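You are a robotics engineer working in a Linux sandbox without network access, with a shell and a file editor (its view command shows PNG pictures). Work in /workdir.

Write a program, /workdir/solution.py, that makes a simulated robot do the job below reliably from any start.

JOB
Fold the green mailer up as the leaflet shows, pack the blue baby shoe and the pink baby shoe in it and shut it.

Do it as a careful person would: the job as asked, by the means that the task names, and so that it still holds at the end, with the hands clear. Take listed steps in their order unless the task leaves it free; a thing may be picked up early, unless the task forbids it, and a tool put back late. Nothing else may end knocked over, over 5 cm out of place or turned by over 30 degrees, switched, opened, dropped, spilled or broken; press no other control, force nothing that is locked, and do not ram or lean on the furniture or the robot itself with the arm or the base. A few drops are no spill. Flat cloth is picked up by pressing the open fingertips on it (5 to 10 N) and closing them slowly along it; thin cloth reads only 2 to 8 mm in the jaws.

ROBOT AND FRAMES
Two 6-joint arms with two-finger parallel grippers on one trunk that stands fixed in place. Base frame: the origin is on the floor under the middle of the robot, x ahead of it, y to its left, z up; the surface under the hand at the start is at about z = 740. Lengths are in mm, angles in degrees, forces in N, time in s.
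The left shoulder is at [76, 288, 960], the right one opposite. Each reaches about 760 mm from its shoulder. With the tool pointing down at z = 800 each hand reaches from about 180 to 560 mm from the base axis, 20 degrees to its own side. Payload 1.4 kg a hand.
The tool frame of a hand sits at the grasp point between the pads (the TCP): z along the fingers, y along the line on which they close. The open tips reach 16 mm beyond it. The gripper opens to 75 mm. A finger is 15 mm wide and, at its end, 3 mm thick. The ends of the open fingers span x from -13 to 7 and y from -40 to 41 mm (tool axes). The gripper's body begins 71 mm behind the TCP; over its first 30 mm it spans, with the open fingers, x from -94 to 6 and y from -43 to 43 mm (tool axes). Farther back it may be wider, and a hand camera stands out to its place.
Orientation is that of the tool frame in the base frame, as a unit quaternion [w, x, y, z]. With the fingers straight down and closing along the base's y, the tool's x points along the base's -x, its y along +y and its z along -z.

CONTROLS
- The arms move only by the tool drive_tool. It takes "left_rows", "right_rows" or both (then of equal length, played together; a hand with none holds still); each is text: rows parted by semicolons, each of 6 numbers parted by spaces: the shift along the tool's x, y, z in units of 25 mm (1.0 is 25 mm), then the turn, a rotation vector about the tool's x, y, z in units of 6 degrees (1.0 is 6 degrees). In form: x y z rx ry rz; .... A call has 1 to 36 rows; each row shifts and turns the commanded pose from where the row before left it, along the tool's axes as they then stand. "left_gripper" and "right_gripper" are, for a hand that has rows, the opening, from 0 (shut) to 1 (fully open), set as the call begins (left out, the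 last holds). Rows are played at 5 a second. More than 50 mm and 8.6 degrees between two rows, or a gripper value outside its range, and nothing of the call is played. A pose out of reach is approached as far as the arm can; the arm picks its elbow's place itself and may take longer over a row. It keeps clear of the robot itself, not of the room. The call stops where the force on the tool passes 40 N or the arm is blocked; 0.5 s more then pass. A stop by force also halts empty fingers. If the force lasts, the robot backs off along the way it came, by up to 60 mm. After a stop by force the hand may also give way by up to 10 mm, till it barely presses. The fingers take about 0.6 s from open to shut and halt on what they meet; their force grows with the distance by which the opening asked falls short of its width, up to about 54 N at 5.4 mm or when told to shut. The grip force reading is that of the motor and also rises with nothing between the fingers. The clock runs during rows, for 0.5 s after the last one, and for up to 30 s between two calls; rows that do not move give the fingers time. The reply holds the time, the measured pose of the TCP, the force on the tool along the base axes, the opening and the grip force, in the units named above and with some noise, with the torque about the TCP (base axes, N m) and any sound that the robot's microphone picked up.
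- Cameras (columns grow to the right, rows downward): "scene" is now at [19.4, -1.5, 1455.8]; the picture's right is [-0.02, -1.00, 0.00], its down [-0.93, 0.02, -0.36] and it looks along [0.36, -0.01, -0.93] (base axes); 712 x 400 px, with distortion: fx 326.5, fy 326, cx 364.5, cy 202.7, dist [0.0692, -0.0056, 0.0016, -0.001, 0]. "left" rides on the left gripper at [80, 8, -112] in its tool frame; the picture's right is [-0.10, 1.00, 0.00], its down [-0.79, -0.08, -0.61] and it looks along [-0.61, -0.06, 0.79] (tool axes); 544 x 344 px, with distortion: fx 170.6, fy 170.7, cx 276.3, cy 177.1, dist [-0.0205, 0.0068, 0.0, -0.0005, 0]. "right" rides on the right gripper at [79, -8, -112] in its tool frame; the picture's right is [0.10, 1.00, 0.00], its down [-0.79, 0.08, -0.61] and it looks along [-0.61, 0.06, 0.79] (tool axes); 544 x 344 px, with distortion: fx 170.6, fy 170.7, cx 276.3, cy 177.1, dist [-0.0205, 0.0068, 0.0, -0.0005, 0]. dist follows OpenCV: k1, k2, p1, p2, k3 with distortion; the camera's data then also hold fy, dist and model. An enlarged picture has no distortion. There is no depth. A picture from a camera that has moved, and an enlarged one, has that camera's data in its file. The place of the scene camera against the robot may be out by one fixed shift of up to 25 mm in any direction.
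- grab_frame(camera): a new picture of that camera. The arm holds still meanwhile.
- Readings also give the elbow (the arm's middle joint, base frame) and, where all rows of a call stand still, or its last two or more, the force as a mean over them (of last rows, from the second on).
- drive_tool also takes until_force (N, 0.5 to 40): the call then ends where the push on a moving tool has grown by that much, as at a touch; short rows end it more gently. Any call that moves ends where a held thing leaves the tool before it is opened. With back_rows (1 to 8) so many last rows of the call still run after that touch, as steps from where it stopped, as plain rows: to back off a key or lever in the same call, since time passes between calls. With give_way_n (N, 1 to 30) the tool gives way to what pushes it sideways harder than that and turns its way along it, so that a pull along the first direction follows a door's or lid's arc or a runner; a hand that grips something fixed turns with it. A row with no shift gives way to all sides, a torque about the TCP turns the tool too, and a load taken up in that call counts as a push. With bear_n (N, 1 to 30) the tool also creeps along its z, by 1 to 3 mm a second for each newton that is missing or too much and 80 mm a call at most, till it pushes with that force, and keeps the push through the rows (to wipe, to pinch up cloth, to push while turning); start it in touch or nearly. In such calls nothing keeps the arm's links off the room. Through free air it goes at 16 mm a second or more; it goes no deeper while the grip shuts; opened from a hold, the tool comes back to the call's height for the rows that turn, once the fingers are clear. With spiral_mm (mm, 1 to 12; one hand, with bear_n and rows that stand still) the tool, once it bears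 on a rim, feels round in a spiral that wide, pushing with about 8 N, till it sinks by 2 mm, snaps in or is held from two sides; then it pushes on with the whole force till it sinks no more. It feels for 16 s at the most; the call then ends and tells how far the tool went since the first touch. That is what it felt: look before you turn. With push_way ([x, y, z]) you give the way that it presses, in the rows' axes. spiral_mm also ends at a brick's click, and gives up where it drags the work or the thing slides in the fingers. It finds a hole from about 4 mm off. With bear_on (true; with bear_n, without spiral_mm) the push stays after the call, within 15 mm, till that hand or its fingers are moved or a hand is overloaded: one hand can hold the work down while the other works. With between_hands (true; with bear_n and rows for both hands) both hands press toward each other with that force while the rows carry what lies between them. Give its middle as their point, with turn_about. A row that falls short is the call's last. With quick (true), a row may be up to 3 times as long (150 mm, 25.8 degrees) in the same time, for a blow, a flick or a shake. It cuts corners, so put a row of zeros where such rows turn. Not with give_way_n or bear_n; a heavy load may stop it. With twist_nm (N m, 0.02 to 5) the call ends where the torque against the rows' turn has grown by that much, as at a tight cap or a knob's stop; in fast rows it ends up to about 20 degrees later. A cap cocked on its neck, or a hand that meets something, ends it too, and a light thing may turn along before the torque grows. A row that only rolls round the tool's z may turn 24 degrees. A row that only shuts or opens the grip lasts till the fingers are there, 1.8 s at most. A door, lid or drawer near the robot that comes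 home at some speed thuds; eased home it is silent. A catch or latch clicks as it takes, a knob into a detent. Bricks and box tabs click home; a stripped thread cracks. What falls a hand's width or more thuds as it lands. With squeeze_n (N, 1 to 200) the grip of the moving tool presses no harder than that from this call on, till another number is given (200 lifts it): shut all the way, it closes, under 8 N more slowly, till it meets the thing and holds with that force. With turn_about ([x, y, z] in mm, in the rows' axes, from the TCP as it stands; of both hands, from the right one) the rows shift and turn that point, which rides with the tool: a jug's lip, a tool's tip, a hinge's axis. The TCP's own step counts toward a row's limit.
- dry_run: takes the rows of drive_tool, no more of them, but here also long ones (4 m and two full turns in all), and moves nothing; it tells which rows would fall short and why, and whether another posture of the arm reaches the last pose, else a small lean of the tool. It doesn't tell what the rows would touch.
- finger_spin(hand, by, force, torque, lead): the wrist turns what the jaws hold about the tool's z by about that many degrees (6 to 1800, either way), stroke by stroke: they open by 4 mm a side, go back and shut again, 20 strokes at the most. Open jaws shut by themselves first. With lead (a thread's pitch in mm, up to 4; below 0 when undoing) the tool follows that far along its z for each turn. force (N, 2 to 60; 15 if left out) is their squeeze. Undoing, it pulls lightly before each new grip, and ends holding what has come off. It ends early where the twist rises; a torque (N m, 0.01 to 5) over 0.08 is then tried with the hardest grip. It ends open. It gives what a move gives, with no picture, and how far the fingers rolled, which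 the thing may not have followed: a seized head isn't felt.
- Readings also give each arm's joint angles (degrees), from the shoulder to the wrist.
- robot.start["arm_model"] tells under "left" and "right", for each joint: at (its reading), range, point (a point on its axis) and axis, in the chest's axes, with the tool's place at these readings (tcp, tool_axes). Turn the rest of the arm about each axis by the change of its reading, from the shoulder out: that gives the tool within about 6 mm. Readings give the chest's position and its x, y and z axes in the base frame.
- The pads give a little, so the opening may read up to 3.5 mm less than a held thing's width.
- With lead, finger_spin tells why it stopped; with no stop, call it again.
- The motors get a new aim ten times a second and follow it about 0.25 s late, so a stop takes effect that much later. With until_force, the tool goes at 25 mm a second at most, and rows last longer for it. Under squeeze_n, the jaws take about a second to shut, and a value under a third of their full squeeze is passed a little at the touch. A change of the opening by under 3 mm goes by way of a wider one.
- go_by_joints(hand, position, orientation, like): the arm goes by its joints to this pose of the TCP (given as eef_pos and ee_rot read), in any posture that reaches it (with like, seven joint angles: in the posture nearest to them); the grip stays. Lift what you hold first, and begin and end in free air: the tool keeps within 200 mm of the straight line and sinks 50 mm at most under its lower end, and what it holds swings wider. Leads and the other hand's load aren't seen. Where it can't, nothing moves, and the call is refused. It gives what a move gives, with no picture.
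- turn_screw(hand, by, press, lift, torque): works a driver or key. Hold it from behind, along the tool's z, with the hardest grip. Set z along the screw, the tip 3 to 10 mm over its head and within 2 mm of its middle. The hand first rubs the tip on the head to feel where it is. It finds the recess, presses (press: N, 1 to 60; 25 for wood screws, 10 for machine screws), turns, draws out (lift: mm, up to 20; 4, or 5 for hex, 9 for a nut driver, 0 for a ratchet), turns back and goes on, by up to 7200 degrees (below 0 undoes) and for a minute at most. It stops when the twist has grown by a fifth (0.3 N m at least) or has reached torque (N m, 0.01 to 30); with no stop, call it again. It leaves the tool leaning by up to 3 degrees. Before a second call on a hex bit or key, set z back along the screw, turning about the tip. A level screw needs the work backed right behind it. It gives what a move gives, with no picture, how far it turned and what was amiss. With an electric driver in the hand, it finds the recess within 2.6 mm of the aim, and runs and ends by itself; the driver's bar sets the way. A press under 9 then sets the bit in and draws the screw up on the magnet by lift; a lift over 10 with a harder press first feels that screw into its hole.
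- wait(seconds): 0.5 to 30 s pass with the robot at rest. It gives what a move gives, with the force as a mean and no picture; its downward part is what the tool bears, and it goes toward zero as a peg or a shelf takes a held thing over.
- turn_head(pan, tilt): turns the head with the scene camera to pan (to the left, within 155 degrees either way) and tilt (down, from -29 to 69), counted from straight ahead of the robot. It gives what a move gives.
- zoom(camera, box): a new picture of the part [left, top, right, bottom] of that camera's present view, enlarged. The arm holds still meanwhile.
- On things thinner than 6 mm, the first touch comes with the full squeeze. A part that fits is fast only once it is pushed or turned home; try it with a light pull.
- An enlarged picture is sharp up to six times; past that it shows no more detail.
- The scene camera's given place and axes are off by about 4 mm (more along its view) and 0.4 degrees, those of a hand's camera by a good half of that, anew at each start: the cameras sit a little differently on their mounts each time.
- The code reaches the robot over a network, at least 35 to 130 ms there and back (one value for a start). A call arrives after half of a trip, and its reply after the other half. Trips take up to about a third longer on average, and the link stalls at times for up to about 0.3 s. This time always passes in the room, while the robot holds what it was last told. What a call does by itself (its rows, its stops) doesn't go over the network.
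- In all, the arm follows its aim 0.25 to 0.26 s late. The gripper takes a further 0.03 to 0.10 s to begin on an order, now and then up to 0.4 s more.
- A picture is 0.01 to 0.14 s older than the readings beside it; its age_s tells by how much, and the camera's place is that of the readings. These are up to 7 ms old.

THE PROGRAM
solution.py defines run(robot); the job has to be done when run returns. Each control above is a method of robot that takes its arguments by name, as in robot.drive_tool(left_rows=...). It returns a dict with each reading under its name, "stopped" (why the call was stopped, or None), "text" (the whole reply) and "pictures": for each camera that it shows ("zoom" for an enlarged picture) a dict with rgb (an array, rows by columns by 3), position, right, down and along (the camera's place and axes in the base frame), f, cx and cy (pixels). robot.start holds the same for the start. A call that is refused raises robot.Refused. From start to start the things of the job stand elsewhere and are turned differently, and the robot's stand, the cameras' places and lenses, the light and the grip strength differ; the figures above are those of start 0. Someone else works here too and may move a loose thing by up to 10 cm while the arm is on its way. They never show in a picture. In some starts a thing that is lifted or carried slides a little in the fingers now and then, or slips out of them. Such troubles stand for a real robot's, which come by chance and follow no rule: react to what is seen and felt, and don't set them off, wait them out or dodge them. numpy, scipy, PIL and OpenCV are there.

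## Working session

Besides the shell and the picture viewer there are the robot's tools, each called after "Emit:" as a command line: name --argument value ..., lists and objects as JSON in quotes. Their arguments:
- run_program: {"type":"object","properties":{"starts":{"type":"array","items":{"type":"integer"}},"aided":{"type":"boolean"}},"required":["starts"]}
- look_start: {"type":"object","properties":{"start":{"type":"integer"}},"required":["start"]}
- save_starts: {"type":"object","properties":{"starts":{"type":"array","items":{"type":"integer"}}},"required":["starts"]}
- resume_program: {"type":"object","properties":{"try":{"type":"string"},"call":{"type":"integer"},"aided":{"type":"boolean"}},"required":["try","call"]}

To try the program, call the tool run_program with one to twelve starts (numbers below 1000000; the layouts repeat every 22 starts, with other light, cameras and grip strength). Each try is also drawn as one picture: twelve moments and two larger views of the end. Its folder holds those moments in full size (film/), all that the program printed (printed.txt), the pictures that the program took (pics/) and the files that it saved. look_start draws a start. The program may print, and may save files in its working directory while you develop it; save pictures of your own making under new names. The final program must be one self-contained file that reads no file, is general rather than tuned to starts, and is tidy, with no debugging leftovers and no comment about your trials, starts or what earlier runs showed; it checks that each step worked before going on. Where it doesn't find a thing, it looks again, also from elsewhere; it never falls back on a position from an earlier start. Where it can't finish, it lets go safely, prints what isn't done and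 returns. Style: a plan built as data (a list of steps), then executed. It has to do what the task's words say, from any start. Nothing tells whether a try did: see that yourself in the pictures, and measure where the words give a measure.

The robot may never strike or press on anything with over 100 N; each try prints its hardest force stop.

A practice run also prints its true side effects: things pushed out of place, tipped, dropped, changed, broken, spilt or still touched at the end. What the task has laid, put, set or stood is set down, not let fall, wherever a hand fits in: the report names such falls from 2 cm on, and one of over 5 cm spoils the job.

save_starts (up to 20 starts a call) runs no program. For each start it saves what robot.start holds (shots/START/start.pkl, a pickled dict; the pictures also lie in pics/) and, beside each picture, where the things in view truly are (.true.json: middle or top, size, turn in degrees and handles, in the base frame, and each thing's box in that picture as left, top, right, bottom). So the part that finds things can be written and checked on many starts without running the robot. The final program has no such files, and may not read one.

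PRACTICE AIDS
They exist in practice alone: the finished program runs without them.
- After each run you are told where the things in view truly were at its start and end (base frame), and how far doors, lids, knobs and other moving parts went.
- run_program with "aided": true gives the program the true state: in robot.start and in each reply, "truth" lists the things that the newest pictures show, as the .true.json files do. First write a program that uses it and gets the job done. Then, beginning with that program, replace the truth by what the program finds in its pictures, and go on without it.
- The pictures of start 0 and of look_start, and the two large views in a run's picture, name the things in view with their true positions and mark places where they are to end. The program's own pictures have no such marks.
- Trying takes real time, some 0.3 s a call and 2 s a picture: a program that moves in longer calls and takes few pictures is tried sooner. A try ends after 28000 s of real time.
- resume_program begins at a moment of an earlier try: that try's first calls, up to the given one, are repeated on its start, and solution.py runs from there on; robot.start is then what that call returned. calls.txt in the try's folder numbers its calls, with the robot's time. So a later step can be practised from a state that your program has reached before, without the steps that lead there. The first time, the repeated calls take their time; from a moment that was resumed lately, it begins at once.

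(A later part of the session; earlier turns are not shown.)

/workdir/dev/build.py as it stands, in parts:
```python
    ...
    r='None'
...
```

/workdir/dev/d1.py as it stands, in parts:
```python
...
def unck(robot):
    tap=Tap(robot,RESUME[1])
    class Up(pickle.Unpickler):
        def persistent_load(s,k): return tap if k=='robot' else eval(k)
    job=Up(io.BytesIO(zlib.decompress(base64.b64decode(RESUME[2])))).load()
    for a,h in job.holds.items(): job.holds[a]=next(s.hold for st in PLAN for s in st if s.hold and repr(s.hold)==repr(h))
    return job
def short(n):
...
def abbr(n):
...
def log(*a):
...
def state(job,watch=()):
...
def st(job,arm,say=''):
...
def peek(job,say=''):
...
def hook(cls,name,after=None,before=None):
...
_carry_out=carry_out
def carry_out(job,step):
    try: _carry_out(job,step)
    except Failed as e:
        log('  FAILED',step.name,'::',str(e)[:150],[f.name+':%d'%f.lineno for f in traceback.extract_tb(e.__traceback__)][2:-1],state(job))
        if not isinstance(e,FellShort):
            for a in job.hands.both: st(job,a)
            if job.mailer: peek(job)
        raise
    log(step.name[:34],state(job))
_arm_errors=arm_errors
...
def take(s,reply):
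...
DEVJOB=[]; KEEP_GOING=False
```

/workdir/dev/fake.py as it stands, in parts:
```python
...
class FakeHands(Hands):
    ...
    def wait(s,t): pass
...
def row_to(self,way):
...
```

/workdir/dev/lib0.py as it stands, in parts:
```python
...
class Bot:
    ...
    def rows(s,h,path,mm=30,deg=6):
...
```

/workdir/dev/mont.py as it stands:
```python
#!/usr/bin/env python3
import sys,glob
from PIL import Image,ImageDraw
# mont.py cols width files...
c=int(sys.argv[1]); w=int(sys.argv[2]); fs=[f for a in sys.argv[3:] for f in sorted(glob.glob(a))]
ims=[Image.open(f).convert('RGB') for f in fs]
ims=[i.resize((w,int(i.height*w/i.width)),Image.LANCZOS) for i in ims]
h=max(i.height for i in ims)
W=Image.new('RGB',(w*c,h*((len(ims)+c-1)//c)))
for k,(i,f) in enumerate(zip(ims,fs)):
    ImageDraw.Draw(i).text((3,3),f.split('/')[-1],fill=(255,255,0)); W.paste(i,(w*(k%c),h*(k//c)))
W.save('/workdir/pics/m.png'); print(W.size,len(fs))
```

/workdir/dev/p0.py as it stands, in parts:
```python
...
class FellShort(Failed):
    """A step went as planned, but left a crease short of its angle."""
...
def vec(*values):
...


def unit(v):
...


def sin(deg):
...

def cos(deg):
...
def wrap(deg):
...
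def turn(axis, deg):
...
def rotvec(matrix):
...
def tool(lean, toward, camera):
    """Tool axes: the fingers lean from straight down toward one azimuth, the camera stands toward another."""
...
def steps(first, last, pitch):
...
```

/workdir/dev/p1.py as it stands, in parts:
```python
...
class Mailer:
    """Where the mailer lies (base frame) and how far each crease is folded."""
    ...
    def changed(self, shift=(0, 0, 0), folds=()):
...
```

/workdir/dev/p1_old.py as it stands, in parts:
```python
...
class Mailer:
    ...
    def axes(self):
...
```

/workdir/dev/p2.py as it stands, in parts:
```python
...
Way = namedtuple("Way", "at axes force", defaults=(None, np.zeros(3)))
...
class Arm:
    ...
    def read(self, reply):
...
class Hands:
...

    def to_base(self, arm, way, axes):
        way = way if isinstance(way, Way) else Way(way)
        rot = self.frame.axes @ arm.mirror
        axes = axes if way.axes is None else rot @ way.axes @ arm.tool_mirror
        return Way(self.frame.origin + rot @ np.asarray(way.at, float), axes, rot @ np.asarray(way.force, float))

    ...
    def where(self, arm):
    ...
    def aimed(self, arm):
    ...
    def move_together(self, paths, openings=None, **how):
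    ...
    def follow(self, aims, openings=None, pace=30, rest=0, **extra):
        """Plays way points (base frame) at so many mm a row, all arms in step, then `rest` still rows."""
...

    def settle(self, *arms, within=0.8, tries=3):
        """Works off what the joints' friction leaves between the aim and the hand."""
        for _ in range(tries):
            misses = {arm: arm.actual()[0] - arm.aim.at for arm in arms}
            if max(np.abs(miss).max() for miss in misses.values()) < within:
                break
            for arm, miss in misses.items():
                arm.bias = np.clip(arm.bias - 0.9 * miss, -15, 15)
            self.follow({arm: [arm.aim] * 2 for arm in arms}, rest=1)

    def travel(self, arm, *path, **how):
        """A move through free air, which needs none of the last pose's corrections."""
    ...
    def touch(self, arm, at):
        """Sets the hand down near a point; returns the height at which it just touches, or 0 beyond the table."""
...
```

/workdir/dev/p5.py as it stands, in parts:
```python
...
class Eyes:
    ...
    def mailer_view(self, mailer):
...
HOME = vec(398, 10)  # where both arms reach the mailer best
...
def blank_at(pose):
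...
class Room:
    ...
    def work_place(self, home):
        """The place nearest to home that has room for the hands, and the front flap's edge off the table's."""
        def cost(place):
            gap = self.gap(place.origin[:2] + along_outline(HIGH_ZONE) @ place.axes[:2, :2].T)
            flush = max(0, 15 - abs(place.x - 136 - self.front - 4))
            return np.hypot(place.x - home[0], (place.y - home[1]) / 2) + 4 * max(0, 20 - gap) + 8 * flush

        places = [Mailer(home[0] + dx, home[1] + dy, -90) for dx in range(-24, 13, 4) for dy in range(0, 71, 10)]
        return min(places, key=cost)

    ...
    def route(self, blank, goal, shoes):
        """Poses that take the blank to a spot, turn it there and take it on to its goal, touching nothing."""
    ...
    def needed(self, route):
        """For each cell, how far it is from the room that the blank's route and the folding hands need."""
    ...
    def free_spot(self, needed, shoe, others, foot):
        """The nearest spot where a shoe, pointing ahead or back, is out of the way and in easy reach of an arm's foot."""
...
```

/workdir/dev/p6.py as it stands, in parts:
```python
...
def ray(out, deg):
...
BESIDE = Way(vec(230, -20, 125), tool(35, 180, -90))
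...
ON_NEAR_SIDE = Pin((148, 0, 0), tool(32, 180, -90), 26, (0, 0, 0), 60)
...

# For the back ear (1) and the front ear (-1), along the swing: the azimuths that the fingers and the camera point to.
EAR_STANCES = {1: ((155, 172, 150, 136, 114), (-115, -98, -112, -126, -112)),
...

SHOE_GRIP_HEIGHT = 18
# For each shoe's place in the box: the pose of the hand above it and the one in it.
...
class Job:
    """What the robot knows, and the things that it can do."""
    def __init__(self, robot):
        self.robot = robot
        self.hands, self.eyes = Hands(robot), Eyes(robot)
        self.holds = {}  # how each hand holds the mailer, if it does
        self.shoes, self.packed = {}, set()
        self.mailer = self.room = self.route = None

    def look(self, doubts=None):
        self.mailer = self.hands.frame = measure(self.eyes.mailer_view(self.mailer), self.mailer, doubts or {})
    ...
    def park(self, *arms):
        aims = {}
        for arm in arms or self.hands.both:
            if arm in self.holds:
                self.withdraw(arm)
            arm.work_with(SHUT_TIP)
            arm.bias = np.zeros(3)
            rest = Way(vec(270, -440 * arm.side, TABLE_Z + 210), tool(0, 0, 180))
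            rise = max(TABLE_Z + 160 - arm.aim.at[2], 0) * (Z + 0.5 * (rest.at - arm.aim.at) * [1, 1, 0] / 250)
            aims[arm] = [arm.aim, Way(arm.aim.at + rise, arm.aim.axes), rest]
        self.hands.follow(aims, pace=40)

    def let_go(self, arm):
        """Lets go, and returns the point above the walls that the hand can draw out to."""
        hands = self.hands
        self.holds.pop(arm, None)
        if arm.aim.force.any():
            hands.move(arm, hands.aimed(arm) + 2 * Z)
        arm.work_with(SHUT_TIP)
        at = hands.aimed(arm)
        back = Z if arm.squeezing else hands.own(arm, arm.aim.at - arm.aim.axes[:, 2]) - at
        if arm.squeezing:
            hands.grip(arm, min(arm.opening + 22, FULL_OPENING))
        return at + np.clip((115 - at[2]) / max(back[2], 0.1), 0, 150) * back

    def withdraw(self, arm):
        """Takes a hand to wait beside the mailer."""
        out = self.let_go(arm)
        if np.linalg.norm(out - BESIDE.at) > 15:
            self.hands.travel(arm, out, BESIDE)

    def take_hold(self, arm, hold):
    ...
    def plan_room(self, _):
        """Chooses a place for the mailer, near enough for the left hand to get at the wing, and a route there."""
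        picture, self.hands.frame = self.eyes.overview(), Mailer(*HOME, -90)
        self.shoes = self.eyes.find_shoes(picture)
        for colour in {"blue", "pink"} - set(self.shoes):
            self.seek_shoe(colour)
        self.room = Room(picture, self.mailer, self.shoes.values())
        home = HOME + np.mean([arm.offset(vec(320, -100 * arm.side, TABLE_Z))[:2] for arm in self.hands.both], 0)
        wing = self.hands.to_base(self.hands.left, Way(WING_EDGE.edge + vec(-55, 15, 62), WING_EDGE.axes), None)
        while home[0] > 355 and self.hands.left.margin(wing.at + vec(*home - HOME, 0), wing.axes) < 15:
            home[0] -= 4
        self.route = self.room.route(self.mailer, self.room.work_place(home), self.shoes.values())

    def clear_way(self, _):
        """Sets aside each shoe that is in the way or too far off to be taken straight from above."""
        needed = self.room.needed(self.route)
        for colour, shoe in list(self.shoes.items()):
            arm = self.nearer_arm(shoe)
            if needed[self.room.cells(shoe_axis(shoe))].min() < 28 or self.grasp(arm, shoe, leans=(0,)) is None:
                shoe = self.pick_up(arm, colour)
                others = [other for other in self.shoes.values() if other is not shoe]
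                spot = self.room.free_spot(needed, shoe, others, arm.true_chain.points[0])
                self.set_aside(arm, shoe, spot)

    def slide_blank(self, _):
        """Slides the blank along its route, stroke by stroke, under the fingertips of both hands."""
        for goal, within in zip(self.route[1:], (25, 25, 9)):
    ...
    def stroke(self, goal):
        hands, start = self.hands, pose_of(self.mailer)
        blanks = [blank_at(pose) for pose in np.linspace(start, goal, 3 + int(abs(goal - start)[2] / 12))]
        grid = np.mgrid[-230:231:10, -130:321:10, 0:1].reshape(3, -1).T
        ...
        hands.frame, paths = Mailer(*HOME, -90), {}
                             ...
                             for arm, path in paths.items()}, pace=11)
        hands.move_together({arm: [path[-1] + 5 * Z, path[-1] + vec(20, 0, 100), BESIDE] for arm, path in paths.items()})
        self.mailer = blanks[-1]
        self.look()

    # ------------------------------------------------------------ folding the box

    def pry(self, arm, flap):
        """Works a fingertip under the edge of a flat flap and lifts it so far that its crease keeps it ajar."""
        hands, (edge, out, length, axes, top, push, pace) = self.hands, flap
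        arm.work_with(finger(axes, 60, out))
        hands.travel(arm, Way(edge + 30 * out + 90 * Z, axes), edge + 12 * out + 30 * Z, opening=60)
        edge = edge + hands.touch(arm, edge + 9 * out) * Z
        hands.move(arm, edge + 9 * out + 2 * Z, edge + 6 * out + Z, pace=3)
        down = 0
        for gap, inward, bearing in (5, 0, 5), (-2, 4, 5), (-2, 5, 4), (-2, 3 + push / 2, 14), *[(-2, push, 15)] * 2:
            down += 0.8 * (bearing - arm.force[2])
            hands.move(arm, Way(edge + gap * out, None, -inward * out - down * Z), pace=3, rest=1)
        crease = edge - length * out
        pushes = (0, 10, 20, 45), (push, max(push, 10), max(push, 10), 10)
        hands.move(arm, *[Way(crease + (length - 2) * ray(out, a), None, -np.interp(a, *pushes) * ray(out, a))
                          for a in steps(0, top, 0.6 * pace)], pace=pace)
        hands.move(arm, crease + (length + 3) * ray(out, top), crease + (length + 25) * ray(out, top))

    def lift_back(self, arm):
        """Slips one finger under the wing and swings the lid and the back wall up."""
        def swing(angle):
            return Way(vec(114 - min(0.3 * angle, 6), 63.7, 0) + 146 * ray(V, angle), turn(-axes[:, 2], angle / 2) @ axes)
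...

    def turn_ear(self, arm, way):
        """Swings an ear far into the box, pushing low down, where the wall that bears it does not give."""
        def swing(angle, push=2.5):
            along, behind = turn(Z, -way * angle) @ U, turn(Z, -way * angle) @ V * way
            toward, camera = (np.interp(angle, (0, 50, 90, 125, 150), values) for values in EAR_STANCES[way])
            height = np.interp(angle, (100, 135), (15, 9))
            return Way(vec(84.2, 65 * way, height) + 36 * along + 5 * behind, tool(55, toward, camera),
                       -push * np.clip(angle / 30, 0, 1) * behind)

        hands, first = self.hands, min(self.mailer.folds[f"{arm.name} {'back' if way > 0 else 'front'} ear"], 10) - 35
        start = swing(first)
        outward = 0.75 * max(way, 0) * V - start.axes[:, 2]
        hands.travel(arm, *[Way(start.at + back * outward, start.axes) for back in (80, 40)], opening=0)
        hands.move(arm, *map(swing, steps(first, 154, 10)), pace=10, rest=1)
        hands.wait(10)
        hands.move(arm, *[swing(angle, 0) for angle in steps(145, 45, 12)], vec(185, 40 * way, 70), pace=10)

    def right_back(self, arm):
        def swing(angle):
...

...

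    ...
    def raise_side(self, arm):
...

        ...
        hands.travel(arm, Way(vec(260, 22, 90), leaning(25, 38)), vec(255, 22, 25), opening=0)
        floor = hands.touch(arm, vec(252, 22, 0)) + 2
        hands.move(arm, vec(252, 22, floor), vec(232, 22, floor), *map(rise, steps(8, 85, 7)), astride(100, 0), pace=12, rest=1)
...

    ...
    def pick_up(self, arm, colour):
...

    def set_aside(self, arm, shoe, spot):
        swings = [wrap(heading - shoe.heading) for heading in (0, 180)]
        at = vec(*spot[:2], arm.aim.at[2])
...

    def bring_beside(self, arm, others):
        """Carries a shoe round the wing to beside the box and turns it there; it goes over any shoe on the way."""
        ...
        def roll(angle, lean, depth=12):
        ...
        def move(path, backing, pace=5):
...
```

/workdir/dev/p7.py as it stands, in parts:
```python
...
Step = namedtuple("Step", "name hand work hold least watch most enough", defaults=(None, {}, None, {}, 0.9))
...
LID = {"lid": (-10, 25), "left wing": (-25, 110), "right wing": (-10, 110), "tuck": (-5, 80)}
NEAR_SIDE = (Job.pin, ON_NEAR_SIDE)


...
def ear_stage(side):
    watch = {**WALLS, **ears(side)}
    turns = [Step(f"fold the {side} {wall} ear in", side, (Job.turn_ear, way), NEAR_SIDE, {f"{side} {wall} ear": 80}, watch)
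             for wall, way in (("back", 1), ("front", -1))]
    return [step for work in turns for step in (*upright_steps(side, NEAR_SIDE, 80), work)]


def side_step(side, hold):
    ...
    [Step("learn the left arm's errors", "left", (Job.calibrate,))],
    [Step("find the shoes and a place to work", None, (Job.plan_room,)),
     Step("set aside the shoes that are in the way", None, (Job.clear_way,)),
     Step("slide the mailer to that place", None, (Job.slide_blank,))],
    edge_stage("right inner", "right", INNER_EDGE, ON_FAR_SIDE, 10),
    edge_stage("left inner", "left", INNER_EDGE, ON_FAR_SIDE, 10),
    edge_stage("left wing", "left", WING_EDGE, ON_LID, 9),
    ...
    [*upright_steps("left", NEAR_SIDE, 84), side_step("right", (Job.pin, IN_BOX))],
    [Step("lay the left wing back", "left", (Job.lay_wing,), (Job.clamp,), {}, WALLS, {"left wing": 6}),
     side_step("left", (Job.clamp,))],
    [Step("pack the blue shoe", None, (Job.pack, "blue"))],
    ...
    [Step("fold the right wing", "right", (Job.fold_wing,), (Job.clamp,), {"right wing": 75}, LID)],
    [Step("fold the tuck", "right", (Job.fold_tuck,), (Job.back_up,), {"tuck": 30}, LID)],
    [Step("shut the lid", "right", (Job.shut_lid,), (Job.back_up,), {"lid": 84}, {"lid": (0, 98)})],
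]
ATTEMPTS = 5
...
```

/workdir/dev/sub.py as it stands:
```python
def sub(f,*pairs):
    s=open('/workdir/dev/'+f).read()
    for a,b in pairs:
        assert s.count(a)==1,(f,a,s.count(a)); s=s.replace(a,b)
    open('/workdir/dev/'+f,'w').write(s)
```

```bash
cd /workdir/dev; cat > e1.py <<'E'
from sub import sub
s=open('p6.py').read()
a=s.index('    def turn_ear'); b=s.index('    def right_back')
s=s[:a]+'''    def turn_ear(self, arm, way):
        """Swings an ear far into the box, pushing low down, where the wall that bears it gives least."""
        def swing(angle, push=2.5):
            radius, height, wall, *stance = (np.interp(angle, plan[:, 0], values) for values in plan.T[1:])
            along, behind = (cos(a) * U + sin(a) * ray(way * V, wall + 90) for a in (angle, angle - 90))
            return Way(vec(84.2, 63.7 * way, 0) + height * ray(way * V, wall) + radius * along + 5 * behind, tool(*stance),
                       -push * np.clip(angle / 30, 0, 1) * behind)

        hands, plan = self.hands, EAR_SWINGS[way]
        first = min(self.mailer.folds[f"{arm.name} {'back' if way > 0 else 'front'} ear"], 10) - 33
        start = swing(first)
        outward = (0.75 if way > 0 else -0.2) * V - start.axes[:, 2]
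        hands.travel(arm, *[Way(start.at + back * outward, start.axes) for back in (80, 40)], opening=0)
        hands.move(arm, *map(swing, steps(first, 154, 10)), pace=10, rest=1)
        hands.wait(10)
        hands.move(arm, *[swing(angle, 0) for angle in steps(145, 55, 12)], vec(185, 40 * way, 70), pace=10)

'''+s[b:]
a=s.index('# For the back ear (1)'); b=s.index('SHOE_GRIP_HEIGHT = 18')
s=s[:a]+'''# The swing of the back ear (1) and of the front ear (-1). Each row: the ear's angle; how far from its crease and how high
# it is pushed; the angle that its wall gives way to; the tool's lean and the azimuths of fingers and camera.
EAR_SWINGS = {1: vec((0, 36, 16, 87, 55, 155, -115), (50, 36, 16, 87, 55, 172, -98), (95, 36, 16, 86, 55, 148, -114),
                     (125, 36, 17, 75, 55, 136, -126), (150, 36, 17, 68, 55, 114, -112)),
              -1: vec((-20, 46, 15, 87, 35, 180, 0), (20, 46, 15, 87, 42, 180, -20), (55, 43, 15, 87, 55, 170, -80),
                      (90, 42, 15, 87, 55, 160, -106), (125, 42, 14, 84, 55, 158, -110), (150, 42, 14, 82, 55, 168, -110))}

'''+s[b:]
open('p6.py','w').write(s)
sub('p5.py',('range(-24, 13, 4)','range(-12, 17, 4)'))
sub('p6.py',('hands.touch(arm, vec(252, 22, 0)) + 2','hands.touch(arm, vec(252, 22, 0)) + 4'))
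E
python3 e1.py
cat > x.py <<'E'
ATTEMPTS=1
def tour(job,arm,say):
    h=job.hands
    for w in (Way(vec(400,-100,200),tool(0,0,-70)),Way(vec(270,-10,140),tool(0,0,0)),Way(vec(100,-30,160),tool(10,90,0)),BESIDE):
        h.move(arm,w,rest=2); log(say,h.where(arm)-h.aimed(arm),np.degrees(rotvec(arm.told[1].T@arm.reading[1])))
def gbj(job,arm):
    at,ax=arm.told; x,y,z,w=Rotation.from_matrix(ax).as_quat(); t0=job.robot.t
    r=job.robot.go_by_joints(hand=arm.name,position=at.tolist(),orientation=[w,x,y,z],like=np.insert(arm.angles,2,0).tolist()); job.hands.take(r)
    log('gbj',job.robot.t-t0,arm.reading[0]-at,np.degrees(rotvec(ax.T@arm.reading[1])),r['text'][:300].replace('\n',' | '))
def prepare(job):
    arm=job.hands.left; job.withdraw(arm)
    tour(job,arm,'before')
    arm.told=(arm.told[0]+vec(3,0,-3),arm.told[1]@turn(vec(1,1,0),3))
    tour(job,arm,'desync')
    gbj(job,arm)
    tour(job,arm,'after')
    gbj(job,arm)
    tour(job,arm,'again')
def _w(r,h,s):
    fn=[f.name for f in traceback.extract_stack()]
    if 'turn_ear' in fn:
        j=DEVJOB[0]; peek(j,'held'); [st(j,a) for a in h.both if a not in j.holds]
hook(Hands,'wait',_w)
E
./build.py 13 080_start17 11
```

```text
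try 080_start17 call 277
```

Emit:
resume_program --try "080_start17" --call 277 --aided true

```text
start 17: the program ran to its end; ended at 698 s after 42 calls; force stops 0; side effects: none; picture: runs/084_start17/film.png
truly, at the start (base frame, mm): green mailer middle [486.0, 44.0, 741.0], turned 129.0 degrees; blue baby shoe middle [528.0, 386.0, 768.0], turned -147.0 degrees; green mailer inside top [483.0, 41.0, 743.0], turned 129.0 degrees; pink baby shoe middle [592.0, -239.0, 768.0], turned 32.0 degrees; yellow duster middle [455.0, -500.0, 757.0]; green mailer tuck flap middle [257.0, -141.0, 741.0], turned to -0.0 degrees (shut 90.0, open 0.0); green mailer left lid wing middle [397.0, -163.0, 741.0], turned to 0.0 degrees (shut 90.0, open 0.0); green mailer right inner wall middle [358.0, 203.0, 741.0], turned to 0.0 degrees (shut 90.0, open 0.0); green mailer right wall top middle [383.0, 172.0, 741.0], turned to 0.0 degrees (shut 90.0, open 0.0); green mailer lid middle [331.0, -82.0, 741.0], turned to -0.0 degrees (shut 90.0, open 0.0); green mailer left back ear middle [481.0, -107.0, 741.0], turned to 0.0 degrees (shut 90.0, open 0.0); green mailer right outer wall middle [408.0, 141.0, 741.0], turned to 0.0 degrees (shut 90.0, open 0.0)
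truly, at the end (base frame, mm): green mailer middle [427.0, 6.0, 742.0], turned -101.0 degrees; blue baby shoe middle [476.0, 383.0, 768.0], turned 180.0 degrees; green mailer inside top [431.0, 5.0, 743.0], turned -101.0 degrees; pink baby shoe middle [482.0, -342.0, 768.0], turned 0.0 degrees; yellow duster middle [455.0, -500.0, 757.0]; green mailer right inner wall middle [388.0, -194.0, 750.0], turned to 13.0 degrees (shut 90.0, open 0.0); green mailer left inner wall middle [465.0, 205.0, 751.0], turned to 14.8 degrees (shut 90.0, open 0.0); green mailer left front ear middle [384.0, 130.0, 777.0], turned to 1.7 degrees (shut 90.0, open 0.0); green mailer right wall top middle [396.0, -156.0, 742.0], turned to 1.2 degrees (shut 90.0, open 0.0); green mailer left wall top middle [458.0, 168.0, 742.0], turned to 0.8 degrees (shut 90.0, open 0.0); green mailer right front ear middle [335.0, -92.0, 776.0], turned to -10.8 degrees (shut 90.0, open 0.0); green mailer right lid wing middle [490.0, -113.0, 876.0], turned to 0.1 degrees (shut 90.0, open 0.0); green mailer left outer wall middle [450.0, 128.0, 741.0], turned to 0.0 degrees (shut 90.0, open 0.0); green mailer right outer wall middle [403.0, -117.0, 742.0], turned to -0.0 degrees (shut 90.0, open 0.0); green mailer left lid wing middle [520.0, 92.0, 877.0], turned to 19.2 degrees (shut 90.0, open 0.0); green mailer right back ear middle [474.0, -119.0, 776.0], turned to -1.1 degrees (shut 90.0, open 0.0)
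truly, parts that move: green mailer tuck flap turns from 90 (shut) to 0 (open) degrees: -0 at the start, -0 to 0.2 on the way, 0.2 at the end; green mailer left lid wing turns from 90 (shut) to 0 (open) degrees: 0 at the start, 0 to 19.7 on the way, 19.2 at the end; green mailer right inner wall turns from 90 (shut) to 0 (open) degrees: 0 at the start, 0 to 13 on the way, 13 at the end; green mailer right wall top turns from 90 (shut) to 0 (open) degrees: 0 at the start, 0 to 1.2 on the way, 1.2 at the end; green mailer lid turns from 90 (shut) to 0 (open) degrees: -0 at the start, -0 to 1.3 on the way, 0.7 at the end; green mailer left back ear turns from 90 (shut) to 0 (open) degrees: 0 at the start, -1.2 to 148.5 on the way, 88 at the end; green mailer right outer wall turns from 90 (shut) to 0 (open) degrees: 0 at the start, -0.1 to 0 on the way, -0 at the end; green mailer right back ear turns from 90 (shut) to 0 (open) degrees: -1.2 at the start, -1.2 to -1.1 on the way, -1.1 at the end
Trouble in the step 'fold the left front ear in': it measures left front ear 2 degrees.
gave up at 11
```

```bash
cd /workdir/runs; d=$(ls -d 084*); cat $d/log.txt | cut -c1-420
```

```text
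before [-2.1  0.5  5.2] [-0.4 -0.3 -0.9]
before [ 0.6 -3.   4.2] [ 0.3 -0.  -1. ]
before [-0.2  0.4  2.7] [0.2 0.3 0.1]
before [ 3.3 -0.5  4.3] [-1.5 -0.2  0.2]
desync [-5.5 -7.8 11.1] [-3.  -1.5 -2.2]
desync [ 0.5 -7.2  8.3] [-1.6  2.3 -2.2]
desync [-1.1  0.2  0.6] [-1.5  2.7 -0.6]
desync [ 4.5 -3.6  6. ] [-3.6 -2.4  0.2]
gbj 0.7999999999999545 [ 1.3  2.  -0.9] [-1.1 -0.6 -0. ] time: 571.9 | left_eef_pos: [387.6, 262.2, 880.7] | left_ee_rot: [0.007, 0.003, 0.96, -0.281] | left_wrist_force: [-2.6, -0.9, -0.2] | left_torque: [0.07, -0.05, -0.01] | left_gripper_width: 0.2 | left_grip_force: 40.5 | left_joint angles: [-8.0, 28.5, 0.0, 97.9, 57.9, 57.7, -9.5] | left_elbow: [203.2, 318.9, 1191.
after [-0.7  3.  -0.3] [ 0.2 -0.4 -0.5]
after [-0.8 -3.1 -0.4] [ 0.5 -0.5 -0.7]
after [-0.2 -2.2 -0.8] [ 0.5 -0.2  0.4]
after [ 2.  -0.9  0.9] [-0.7  0.3  0.3]
gbj 0.8000000000000682 [-0.8  1.8  0.8] [-0.5  0.4  0.3] time: 584.6 | left_eef_pos: [385.5, 262.0, 882.4] | left_ee_rot: [0.0, 0.008, 0.958, -0.286] | left_wrist_force: [-0.9, 0.3, 0.9] | left_torque: [-0.01, 0.04, -0.02] | left_gripper_width: 0.2 | left_grip_force: 39.9 | left_joint angles: [-8.1, 28.8, 0.0, 97.2, 59.4, 57.2, -10.7] | left_elbow: [205.2, 321.1, 1188.4]
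again [-1.7  1.8 -0.8] [ 0.4 -0.6 -0.3]
again [-1. -3. -1.] [ 0.7 -0.4 -0.4]
again [-0.2 -2.4 -1.2] [ 0.6 -0.1  0.4]
again [ 1.4 -0.9  0.4] [-0.9  0.2  0.5]
    peek held [299 616s] 407,21,269 d(6,7,1) bac=84/62 RBear=-5/-1 LBear=-5/148
    [299]  l aim [54.  51.3 23.4] err [-1.8  0.8  2.1] F [-0.4  0.  -1.8] w0
fold the left back ear in [302 623s] 406,24,268 d(5,10,-0) bac=63/62 LBear=88/148 Lwin=24/19
stand the back wall upright [307 643s] 406,24,268 d(5,10,-0) bac=85/83 Lwin=20/19
    peek held [311 674s] 406,24,268 d(-16,21,7) fro=87/138 LFear=-9/-0 LBear=88/88
    [311]  l aim [ 48.6 -43.   17.1] err [5.8 9.9 3.8] F [22.1 -8.2 21.5] w0
  FAILED fold the left front ear in :: it measures left front ear 2 degrees [] [314 681s] 430,13,259 d(3,9,-0) fro=90/87 bac=82/81 LFear=2/2
```

```bash
cd /workdir/runs; d=084_start17; grep -E '^(30[7-9]|31[0-4]) ' $d/trace.txt | cut -c1-230; grep -A3 'left front ear turns' $d/printed.txt | head; cd ../dev; python3 pic.py 084_start17 2 700 307 311; ls ../runs/$d/pics ../runs/$d/film
```

```text
308 655.6 turn_ear | l [137.7 -107.2   45.9] e[0.6 -5.8  1.6] F[0.5 0.2 0.4] w0 q[17   8 142  20  57 -71] | r [151.2   2.4   3.2] e[6.1 -7.9 -8.4] F[0.3  2.  23.4] w0 q[9  44 106  26  60  11]  
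309 663.0 turn_ear | l [48.6 -43.   17.1] e[6.3 10.2  3.6] F[22.4 -7.6 22.5] w0 q[13  41 132 -26  43  46] | r [151.2   2.4   3.2] e[14.5 -9.5 -9.6] F[6.6  1.6 29.5] w0 q[9  44 106  27  62  11]  
310 673.6 turn_ear | l [48.6 -43.   17.1] e[5.8 9.9 3.8] F[22.1 -8.2 21.5] w0 q[13  41 132 -26  43  46] | r [151.2   2.4   3.2] e[14.7 -9.7 -9.6] F[9.2  2.4 30.7] w0 q[9  44 105  27  62  11]  
312 678.6 turn_ear | l [185. -40.  70.] e[1.7  2.8 -3.7] F[-0.5 -0.6 -0.9] w0 q[-9  31 119  29  37 -20] | r [151.2   2.4   3.2] e[13.2 -9.7 -9.2] F[6.6  0.6 28.8] w0 q[9  44 106  27  62  11]  
313 680.6 withdraw | l [230. -20. 125.] e[-1.7  4.3  1.1] F[-1.5 -2.6  0.6] w0 q[-9  30  96  59  55 -13] | r [151.2   2.4   3.2] e[13.1 -9.7 -9.2] F[5.8  2.2 29.6] w0 q[9  44 106  27  62  11]  
(1400, 391) 2
../runs/084_start17/film:
00_547s.png
01_547s.png
02_578s.png
03_578s.png
04_616s.png
05_616s.png
06_656s.png
07_656s.png
08_692s.png
09_692s.png
10_698s.png
11_698s.png

../runs/084_start17/pics:
321_zoom.json
321_zoom.png
345_zoom.json
345_zoom.png
348_zoom.json
348_zoom.png
353_zoom.json
353_zoom.png
358_zoom.json
358_zoom.png
361_zoom.json
361_zoom.png
```

View /workdir/pics/m.png

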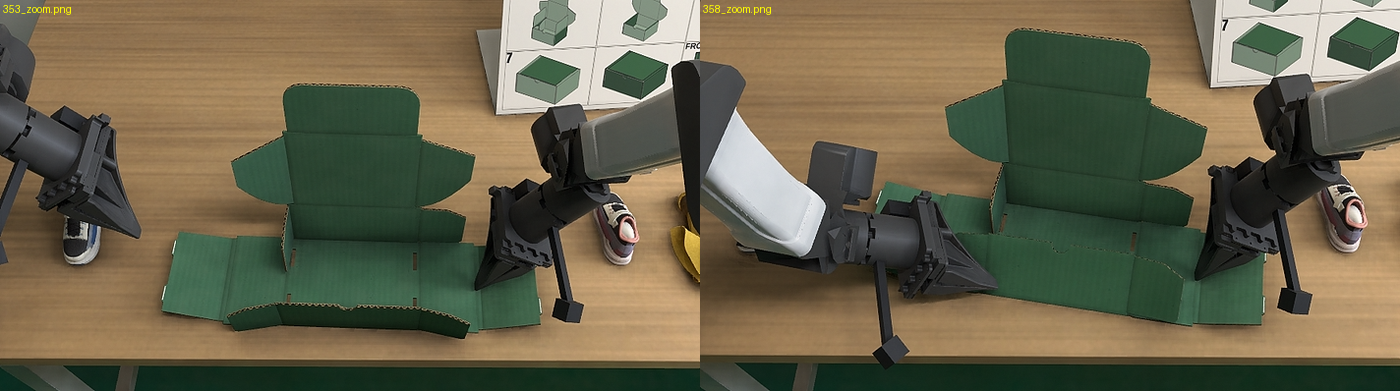

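```bash
cd /workdir/dev
cat > e2.py <<'E'
from sub import sub
s=open('p6.py').read()
a=s.index('# The swing of the back ear'); b=s.index('SHOE_GRIP_HEIGHT = 18')
s=s[:a]+'''# ahead: how many degrees before the ear the swing begins; lead: the way in to that point; each row of swing: the ear's angle,
# how far from its crease and how high it is pushed, the angle that its wall gives way to, and the stance of the tool.
Ear = namedtuple("Ear", "wall out ahead lead swing")
BACK_EAR = Ear("back", V, 33, vec((59, 32, 46), (30, 16, 23)),
               vec((0, 36, 16, 87, 55, 155, -115), (50, 36, 16, 87, 55, 172, -98), (95, 36, 16, 86, 55, 148, -114),
                   (125, 36, 16, 75, 55, 136, -126), (150, 36, 16, 68, 55, 114, -112)))
FRONT_EAR = Ear("front", -V, 5, vec((65, -5, 45), (37, -32, 10), (0, -32, 0)),
                vec((50, 44, 15, 87, 55, 178, -92), (90, 43, 15, 87, 55, 160, -106), (125, 43, 14, 85, 55, 158, -110),
                    (150, 43, 14, 83, 55, 168, -110)))

'''+s[b:]
a=s.index('    def turn_ear'); b=s.index('    def right_back')
s=s[:a]+'''    def turn_ear(self, arm, ear):
        """Swings an ear far into the box, pushing low down, where the wall that bears it gives least."""
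        def swing(angle, push=2.5):
            radius, height, wall, *stance = (np.interp(angle, ear.swing[:, 0], values) for values in ear.swing.T[1:])
            along, behind = (cos(a) * U + sin(a) * ray(ear.out, wall + 90) for a in (angle, angle - 90))
            return Way(84.2 * U + 63.7 * ear.out + height * ray(ear.out, wall) + radius * along + 5 * behind, tool(*stance),
                       -push * np.clip(angle / 30, 0, 1) * behind)

        hands, first = self.hands, min(self.mailer.folds[f"{arm.name} {ear.wall} ear"], 0) - ear.ahead
        start = swing(first)
        hands.travel(arm, *[Way(start.at + off, start.axes) for off in ear.lead], opening=0, pace=20)
        hands.move(arm, *map(swing, steps(first, 154, 10)), pace=10, rest=1)
        hands.wait(10)
        hands.move(arm, *[swing(angle, 0) for angle in steps(145, 55, 12)], vec(185, 0, 70) + 40 * ear.out, pace=10)

'''+s[b:]
open('p6.py','w').write(s)
sub('p7.py',('''    turns = [Step(f"fold the {side} {wall} ear in", side, (Job.turn_ear, way), NEAR_SIDE, {f"{side} {wall} ear": 80}, watch)
             for wall, way in (("back", 1), ("front", -1))]''','''    turns = [Step(f"fold the {side} {ear.wall} ear in", side, (Job.turn_ear, ear), NEAR_SIDE,
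                  {f"{side} {ear.wall} ear": 80}, watch) for ear in (BACK_EAR, FRONT_EAR)]'''),
('NEAR_SIDE = (Job.pin, ON_NEAR_SIDE)\n','NEAR_SIDE, CLAMP = (Job.pin, ON_NEAR_SIDE), (Job.clamp,)\n'),
('''    [Step("find the shoes and a place to work"''','''    [Step("find the shoes and a place to work"'''),
('''     Step("slide the mailer to that place", None, (Job.slide_blank,))],
''','''     Step("slide the mailer to that place", None, (Job.slide_blank,))],
] + [[Step("keep the mailer in its place", None, (Job.centre,)), *stage] for stage in (
'''),
('''{"tuck": 30}, LID)],
''','''{"tuck": 30}, LID)],
)] + [
'''))
s=open('p7.py').read().replace('(Job.clamp,), {','CLAMP, {').replace('side_step("left", (Job.clamp,))','side_step("left", CLAMP)'); open('p7.py','w').write(s)
sub('p2.py',('''    def to_base(self, arm, way, axes):
        way = way if isinstance(way, Way) else Way(way)
        rot = self.frame.axes @ arm.mirror
''','''    def to_base(self, arm, way, axes, frame=None):
        way, frame = way if isinstance(way, Way) else Way(way), frame or self.frame
        rot = frame.axes @ arm.mirror
'''),('return Way(self.frame.origin + rot @ np.asarray(way.at, float), axes','return Way(frame.origin + rot @ np.asarray(way.at, float), axes'),
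('''    def settle(self,''','''    def renew(self, arm):
        """Gives the arm its pose outright, since rows count from a commanded pose that stops and loads can shift."""
        at, axes = arm.told
        with suppress(self.robot.Refused):
            self.take(self.robot.go_by_joints(hand=arm.name, position=at.tolist(), like=np.insert(arm.angles, 2, 0).tolist(),
                                              orientation=np.roll(Rotation.from_matrix(axes).as_quat(), 1).tolist()))

    def settle(self,'''))
sub('p6.py',('''        self.mailer = self.room = self.route = None
''','''        self.mailer = self.room = self.route = None
        self.place = Mailer(*HOME, -90)  # where the mailer is folded
'''),
('''        self.hands.follow(aims, pace=40)
''','''        self.hands.follow(aims, pace=40)
        for arm in aims:
            self.hands.renew(arm)
'''),
('''        out = self.let_go(arm)
        if np.linalg.norm(out - BESIDE.at) > 15:
            self.hands.travel(arm, out, BESIDE)
''','''        hands = self.hands
        out, beside = hands.to_base(arm, self.let_go(arm), arm.aim.axes), hands.to_base(arm, BESIDE, None, self.place)
        if np.linalg.norm(out.at - beside.at) > 15:
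            arm.bias = np.zeros(3)
            hands.follow({arm: [arm.aim, out, beside]})
            hands.renew(arm)
'''),
('''        self.route = self.room.route(self.mailer, self.room.work_place(home), self.shoes.values())
''','''        self.place = self.room.work_place(home)
        self.route = self.room.route(self.mailer, self.place, self.shoes.values())
'''),
('''                shoe = self.pick_up(arm, colour)
                others = [other for other in self.shoes.values() if other is not shoe]
                spot = self.room.free_spot(needed, shoe, others, arm.true_chain.points[0])
                self.set_aside(arm, shoe, spot)
''','''                self.set_aside(arm, self.pick_up(arm, colour))
'''),
('''    def set_aside(self, arm, shoe, spot):
''','''    def set_aside(self, arm, shoe):
        others = [other for other in self.shoes.values() if other is not shoe]
        spot = self.room.free_spot(self.room.needed(self.route), shoe, others, arm.true_chain.points[0])
'''),
('''        self.pick_up(arm, colour)
        self.bring_beside(arm, [shoe for other, shoe in self.shoes.items() if other not in (colour, *self.packed)])
''','''        shoe = self.pick_up(arm, colour)
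        if arm.aim.axes[:, 2] @ Z > -0.999:
            self.set_aside(arm, shoe)
            raise FellShort("it lay too far off to be taken straight from above")
        self.bring_beside(arm, [shoe for other, shoe in self.shoes.items() if other not in (colour, *self.packed)])
        hands.renew(arm)
'''),
('''        hands.move_together({arm: [path[-1] + 5 * Z, path[-1] + vec(20, 0, 100), BESIDE] for arm, path in paths.items()})
        self.mailer = blanks[-1]
        self.look()
''','''        hands.move_together({arm: [path[-1] + 5 * Z, path[-1] + vec(20, 0, 100), BESIDE] for arm, path in paths.items()})
        self.mailer = blanks[-1]
        self.look()

    def centre(self, _):
        """Brings the mailer back if it has been pushed off its place, with a hand at each side."""
        hands, place = self.hands, self.place
        for _ in range(3):
            mailer = self.mailer
            way = vec(place.x - mailer.x, place.y - mailer.y, wrap(place.yaw - mailer.yaw))
            sides = {arm: (mailer.folds[f"{arm.name} outer"], mailer.folds[f"{arm.name} top"]) for arm in hands.both}
            if np.linalg.norm(way * (1, 0.6, 3.5)) < 22 or any(outer > 15 and top < 70 for outer, top in sides.values()):
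                return
            for arm, (outer, _) in sides.items():
                self.take_hold(arm, CLAMP if outer > 15 else (Job.pin, ON_NEAR_SIDE._replace(newtons=10)))
            mailer, swing, aims = self.mailer, turn(Z, way[2]), {}
            for arm in hands.both:
                at = place.origin + swing @ (arm.aim.at - mailer.origin)
                force = np.zeros(3) if arm.squeezing else arm.aim.force + 6 * unit(at - arm.aim.at)
                aims[arm] = [arm.aim, arm.aim._replace(force=force), Way(at, swing @ arm.aim.axes, force)]
            hands.follow(aims, pace=8, rest=1)
            self.mailer = hands.frame = mailer.changed(way)
            for arm in hands.both:
                self.withdraw(arm)
            self.look()
'''))
sub('d1.py',("    for a,h in job.holds.items()","    job.__dict__.setdefault('place',blank_at(job.route[-1]) if job.route is not None else Mailer(*HOME,-90))\n    for a,h in job.holds.items()"),
("    log(step.name[:34],state(job))","    if step.work[0].__name__!='centre' or job.robot.n>n0: log(step.name[:34],state(job))"),
("    try: _carry_out(job,step)","    n0=job.robot.n\n    try: _carry_out(job,step)"))
E
python3 e2.py
cat > x.py <<'E'
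ATTEMPTS=2; KEEP_GOING=True
def cam(job,arm): job.robot.grab_frame(camera=arm.name)
def prepare(job):
    job.place=job.place.changed((0,-12,5))
    job.withdraw(job.hands.left)
def _w(r,h,s):
    fn=[f.name for f in traceback.extract_stack()]
    if {'turn_ear','fold_wing','fold_tuck'}&set(fn):
        j=DEVJOB[0]; peek(j,'held'); [st(j,a) for a in h.both if a not in j.holds]
hook(Hands,'wait',_w)
def _c(r,j,a): j.place=blank_at(j.route[-1])
hook(Job,'raise_side',lambda r,j,a: (peek(j,'raised')))
hook(Job,'seat',lambda r,j,a,s: (peek(j,'seated %s w%.0f'%(r,a.opening))),lambda j,a,s: (peek(j,'seat')))
def _after_move(r,h,*a,**k):
    fn=[f.name for f in traceback.extract_stack()]
    for n in ('fold_tuck','shut_lid'):
        if n in fn and 'withdraw' not in fn:
            j=DEVJOB[0]; j.eyes.mailer_view(j.mailer); T=j.robot.truth
            with open('lid.txt','a') as f: print(j.robot.n,n,{abbr(short(k)):round(v['now']) for k,v in T.items() if 'now' in v and k in j.robot.fresh and any(w in k for w in('lid','tuck','back wall'))},T['green mailer']['centre'][:2],T['green mailer']['yaw'],file=f)
hook(Hands,'move_together',_after_move)
E
./build.py None 080_start17 11; sed -n '/^PLAN/,/^ATTEMPTS/p' p7.py | cut -c1-90 | head -12
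```

```text
try 080_start17 call 277
PLAN = [
    [Step("find the mailer", None, (Job.survey,))],
    [Step("learn the right arm's errors", "right", (Job.calibrate,))],
    [Step("learn the left arm's errors", "left", (Job.calibrate,))],
    [Step("find the shoes and a place to work", None, (Job.plan_room,)),
     Step("set aside the shoes that are in the way", None, (Job.clear_way,)),
     Step("slide the mailer to that place", None, (Job.slide_blank,))],
] + [[Step("keep the mailer in its place", None, (Job.centre,)), *stage] for stage in (
    edge_stage("right inner", "right", INNER_EDGE, ON_FAR_SIDE, 10),
    edge_stage("left inner", "left", INNER_EDGE, ON_FAR_SIDE, 10),
    edge_stage("left wing", "left", WING_EDGE, ON_LID, 9),
    edge_stage("front", "left", FRONT_EDGE, ON_BASE_REAR, 20),
```

Emit:
resume_program --try "080_start17" --call 277 --aided true

```text
start 17: the program ran to its end; ended at 710 s after 81 calls; force stops 0; side effects: none; picture: runs/085_start17/film.png
truly, at the start (base frame, mm): green mailer middle [486.0, 44.0, 741.0], turned 129.0 degrees; blue baby shoe middle [528.0, 386.0, 768.0], turned -147.0 degrees; green mailer inside top [483.0, 41.0, 743.0], turned 129.0 degrees; pink baby shoe middle [592.0, -239.0, 768.0], turned 32.0 degrees; yellow duster middle [455.0, -500.0, 757.0]; green mailer tuck flap middle [257.0, -141.0, 741.0], turned to -0.0 degrees (shut 90.0, open 0.0); green mailer left lid wing middle [397.0, -163.0, 741.0], turned to 0.0 degrees (shut 90.0, open 0.0); green mailer right inner wall middle [358.0, 203.0, 741.0], turned to 0.0 degrees (shut 90.0, open 0.0); green mailer right wall top middle [383.0, 172.0, 741.0], turned to 0.0 degrees (shut 90.0, open 0.0); green mailer lid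 middle [331.0, -82.0, 741.0], turned to -0.0 degrees (shut 90.0, open 0.0); green mailer left back ear middle [481.0, -107.0, 741.0], turned to 0.0 degrees (shut 90.0, open 0.0); green mailer right outer wall middle [408.0, 141.0, 741.0], turned to 0.0 degrees (shut 90.0, open 0.0)
truly, at the end (base frame, mm): green mailer middle [397.0, -3.0, 741.0], turned -85.0 degrees; blue baby shoe middle [476.0, 383.0, 768.0], turned 180.0 degrees; green mailer inside top [401.0, -2.0, 743.0], turned -85.0 degrees; pink baby shoe middle [482.0, -342.0, 768.0], turned 0.0 degrees; yellow duster middle [455.0, -500.0, 757.0]; green mailer left inner wall middle [379.0, 199.0, 751.0], turned to 14.8 degrees (shut 90.0, open 0.0); green mailer right inner wall middle [414.0, -205.0, 750.0], turned to 13.0 degrees (shut 90.0, open 0.0); green mailer left wall top middle [382.0, 161.0, 742.0], turned to 0.5 degrees (shut 90.0, open 0.0); green mailer left front ear middle [316.0, 104.0, 776.0], turned to -10.8 degrees (shut 90.0, open 0.0); green mailer right front ear middle [335.0, -122.0, 776.0], turned to -10.8 degrees (shut 90.0, open 0.0); green mailer left lid wing middle [458.0, 106.0, 877.0], turned to 19.3 degrees (shut 90.0, open 0.0); green mailer right wall top middle [411.0, -167.0, 742.0], turned to 1.2 degrees (shut 90.0, open 0.0); green mailer left outer wall middle [386.0, 122.0, 741.0], turned to -0.0 degrees (shut 90.0, open 0.0); green mailer right outer wall middle [407.0, -127.0, 741.0], turned to -0.0 degrees (shut 90.0, open 0.0); green mailer right lid wing middle [485.0, -100.0, 877.0], turned to 0.1 degrees (shut 90.0, open 0.0); green mailer left back ear middle [428.0, 86.0, 780.0], turned to 87.9 degrees (shut 90.0, open 0.0)
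truly, parts that move: green mailer tuck flap turns from 90 (shut) to 0 (open) degrees: -0 at the start, -0 to 0.2 on the way, 0.2 at the end; green mailer left lid wing turns from 90 (shut) to 0 (open) degrees: 0 at the start, 0 to 19.6 on the way, 19.3 at the end; green mailer right inner wall turns from 90 (shut) to 0 (open) degrees: 0 at the start, 0 to 13 on the way, 13 at the end; green mailer right wall top turns from 90 (shut) to 0 (open) degrees: 0 at the start, 0 to 1.2 on the way, 1.2 at the end; green mailer lid turns from 90 (shut) to 0 (open) degrees: -0 at the start, -0 to 0.5 on the way, 0.5 at the end; green mailer left back ear turns from 90 (shut) to 0 (open) degrees: 0 at the start, -1.2 to 147.9 on the way, 87.9 at the end; green mailer right outer wall turns from 90 (shut) to 0 (open) degrees: 0 at the start, -0.1 to 0 on the way, -0 at the end; green mailer right back ear turns from 90 (shut) to 0 (open) degrees: -1.2 at the start, -1.2 to -1.1 on the way, -1.1 at the end
Trouble in the step 'fold the left front ear in': a move was cut short (left hand out of reach, approached as far as the arm can: row 8 (row 8: the arm would meet the robot's body; short by 9.0 mm and 0.0 degrees)).
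Trouble in the step 'fold the left front ear in': a move was cut short (left hand out of reach, approached as far as the arm can: row 8 (row 8: the arm would meet the robot's body; short by 8.0 mm and 0.0 degrees)).
gave up at 11
```

```bash
cd /workdir/runs; d=$(ls -d 085*); cat $d/log.txt | cut -c1-220; cat $d/lid.txt
```

```text
keep the mailer in its place [302 579s] 401,7,275 d(4,10,-0) bac=80/83 RBear=-5/-1
    peek held [312 608s] 401,7,275 d(4,10,-0) bac=80/61 LBear=-5/148
    [312]  l aim [54.  50.9 22.4] err [-3.2  1.3  2.1] F [ 0.6 -1.3 -1.6] w0
fold the left back ear in [316 616s] 401,7,275 d(4,10,-0) bac=63/62 LBear=88/148 Lwin=24/19
stand the back wall upright [322 638s] 401,7,275 d(4,10,-0) bac=85/83 Lwin=20/19
  FAILED fold the left front ear in :: a move was cut short (left hand out of reach, approached as far as the arm can: row 8 (row 8: the arm would meet the robot's body; short by 9.0 mm and ['turn_ear:1324', 'travel:479'
    [323]  l aim [ 179.  -101.5   41.1] err [0. 0. 0.] F [0.  0.  1.9] w0
    [323]  r aim [148.3   0.1   3.2] err [ 3.1 -5.6 -8.4] F [ 0.1  1.7 23.2] w0
    peek  [324 646s] 401,7,275 d(4,10,-0)
  FAILED fold the left front ear in :: a move was cut short (left hand out of reach, approached as far as the arm can: row 8 (row 8: the arm would meet the robot's body; short by 8.0 mm and ['turn_ear:1324', 'travel:479'
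    [343]  l aim [ 178.3 -102.5   40.2] err [0. 0. 0.] F [0.5 0.3 1.7] w0
    [343]  r aim [148.1  -0.1   3.2] err [ 4.2 -5.2 -8.4] F [ 0.   2.9 23.3] w0
    peek  [344 685s] 401,7,275 d(4,10,-0)cat: 085_start17/lid.txt: No such file or directory
```

```bash
cd /workdir/dev; cp x.py x_lid.py; cat > x.py <<'E'
def prepare(job):
    h=job.hands; arm=h.left; job.withdraw(arm); h.renew(arm); h.frame=Mailer(398,10,-90)
    for st_ in ((55,178,-92),(55,178,-80),(55,188,-85),(60,178,-92)):
      for u,z in ((128,15),(150,15),(128,25),(165,35),(195,50)):
        keep=arm.told,arm.told_angles; vs=list(range(-60,-170,-8)); rows=[]
        for v in vs:
            try: rows.append(arm.row_to(h.to_base(arm,Way(vec(u,v,z),tool(*st_)),None)))
            except Failed: break
        arm.told,arm.told_angles=keep
        r=job.robot.dry_run(left_rows=';'.join(' '.join('%.4f'%x for x in w) for w in rows))
        m=re.search(r'row (\d+)',r['text'])
        log(st_,u,z,len(rows),vs[int(m[1])-1] if m else None,r['text'][:130].replace('\n',' '))
E
./build.py 11 080_start17 11
```

```text
try 080_start17 call 277
```

Emit:
resume_program --try "080_start17" --call 277 --aided true

```text
start 17: the program ran to its end; ended at 551 s after 21 calls; force stops 0; side effects: shoe mailer right side is still touched; shoe mailer right roll is still touched; picture: runs/086_start17/film.png
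truly, at the start (base frame, mm): green mailer middle [486.0, 44.0, 741.0], turned 129.0 degrees; blue baby shoe middle [528.0, 386.0, 768.0], turned -147.0 degrees; green mailer inside top [483.0, 41.0, 743.0], turned 129.0 degrees; pink baby shoe middle [592.0, -239.0, 768.0], turned 32.0 degrees; yellow duster middle [455.0, -500.0, 757.0]; green mailer tuck flap middle [257.0, -141.0, 741.0], turned to -0.0 degrees (shut 90.0, open 0.0); green mailer left lid wing middle [397.0, -163.0, 741.0], turned to 0.0 degrees (shut 90.0, open 0.0); green mailer right inner wall middle [358.0, 203.0, 741.0], turned to 0.0 degrees (shut 90.0, open 0.0); green mailer right wall top middle [383.0, 172.0, 741.0], turned to 0.0 degrees (shut 90.0, open 0.0); green mailer lid middle [331.0, -82.0, 741.0], turned to -0.0 degrees (shut 90.0, open 0.0); green mailer left back ear middle [481.0, -107.0, 741.0], turned to 0.0 degrees (shut 90.0, open 0.0); green mailer right outer wall middle [408.0, 141.0, 741.0], turned to 0.0 degrees (shut 90.0, open 0.0)
truly, at the end (base frame, mm): green mailer middle [402.0, 14.0, 742.0], turned -92.0 degrees; blue baby shoe middle [476.0, 383.0, 768.0], turned 180.0 degrees; green mailer inside top [406.0, 14.0, 743.0], turned -92.0 degrees; pink baby shoe middle [482.0, -342.0, 768.0], turned 0.0 degrees; green mailer right wall top middle [396.0, -151.0, 741.0], turned to 0.9 degrees (shut 90.0, open 0.0); green mailer right inner wall middle [395.0, -189.0, 750.0], turned to 13.0 degrees (shut 90.0, open 0.0); green mailer right outer wall middle [398.0, -111.0, 741.0], turned to -0.1 degrees (shut 90.0, open 0.0); green mailer right back ear middle [467.0, -102.0, 776.0], turned to -1.2 degrees (shut 90.0, open 0.0); green mailer right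 front ear middle [327.0, -97.0, 776.0], turned to -10.9 degrees (shut 90.0, open 0.0); green mailer left inner wall middle [408.0, 217.0, 751.0], turned to 14.8 degrees (shut 90.0, open 0.0); green mailer right lid wing middle [478.0, -93.0, 876.0], turned to 0.2 degrees (shut 90.0, open 0.0); green mailer left wall top middle [407.0, 179.0, 742.0], turned to -0.3 degrees (shut 90.0, open 0.0); green mailer left lid wing middle [476.0, 115.0, 877.0], turned to 19.1 degrees (shut 90.0, open 0.0); green mailer left front ear middle [334.0, 130.0, 776.0], turned to -10.9 degrees (shut 90.0, open 0.0); green mailer front wall middle [336.0, 16.0, 778.0], turned to 87.2 degrees (shut 90.0, open 0.0); green mailer back wall middle [470.0, 12.0, 778.0], turned to 82.7 degrees (shut 90.0, open 0.0)
truly, parts that move: green mailer tuck flap turns from 90 (shut) to 0 (open) degrees: -0 at the start, -0 to -0 on the way, -0 at the end; green mailer left lid wing turns from 90 (shut) to 0 (open) degrees: 0 at the start, 0 to 19.1 on the way, 19.1 at the end; green mailer right inner wall turns from 90 (shut) to 0 (open) degrees: 0 at the start, 0 to 13 on the way, 13 at the end; green mailer right wall top turns from 90 (shut) to 0 (open) degrees: 0 at the start, 0 to 0.9 on the way, 0.9 at the end; green mailer lid turns from 90 (shut) to 0 (open) degrees: -0 at the start, -0 to -0 on the way, -0 at the end; green mailer left back ear turns from 90 (shut) to 0 (open) degrees: 0 at the start, 0 to 0 on the way, 0 at the end; green mailer right outer wall turns from 90 (shut) to 0 (open) degrees: 0 at the start, -0.1 to 0 on the way, -0.1 at the end; green mailer right back ear turns from 90 (shut) to 0 (open) degrees: -1.2 at the start, -1.2 to -1.2 on the way, -1.2 at the end
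```

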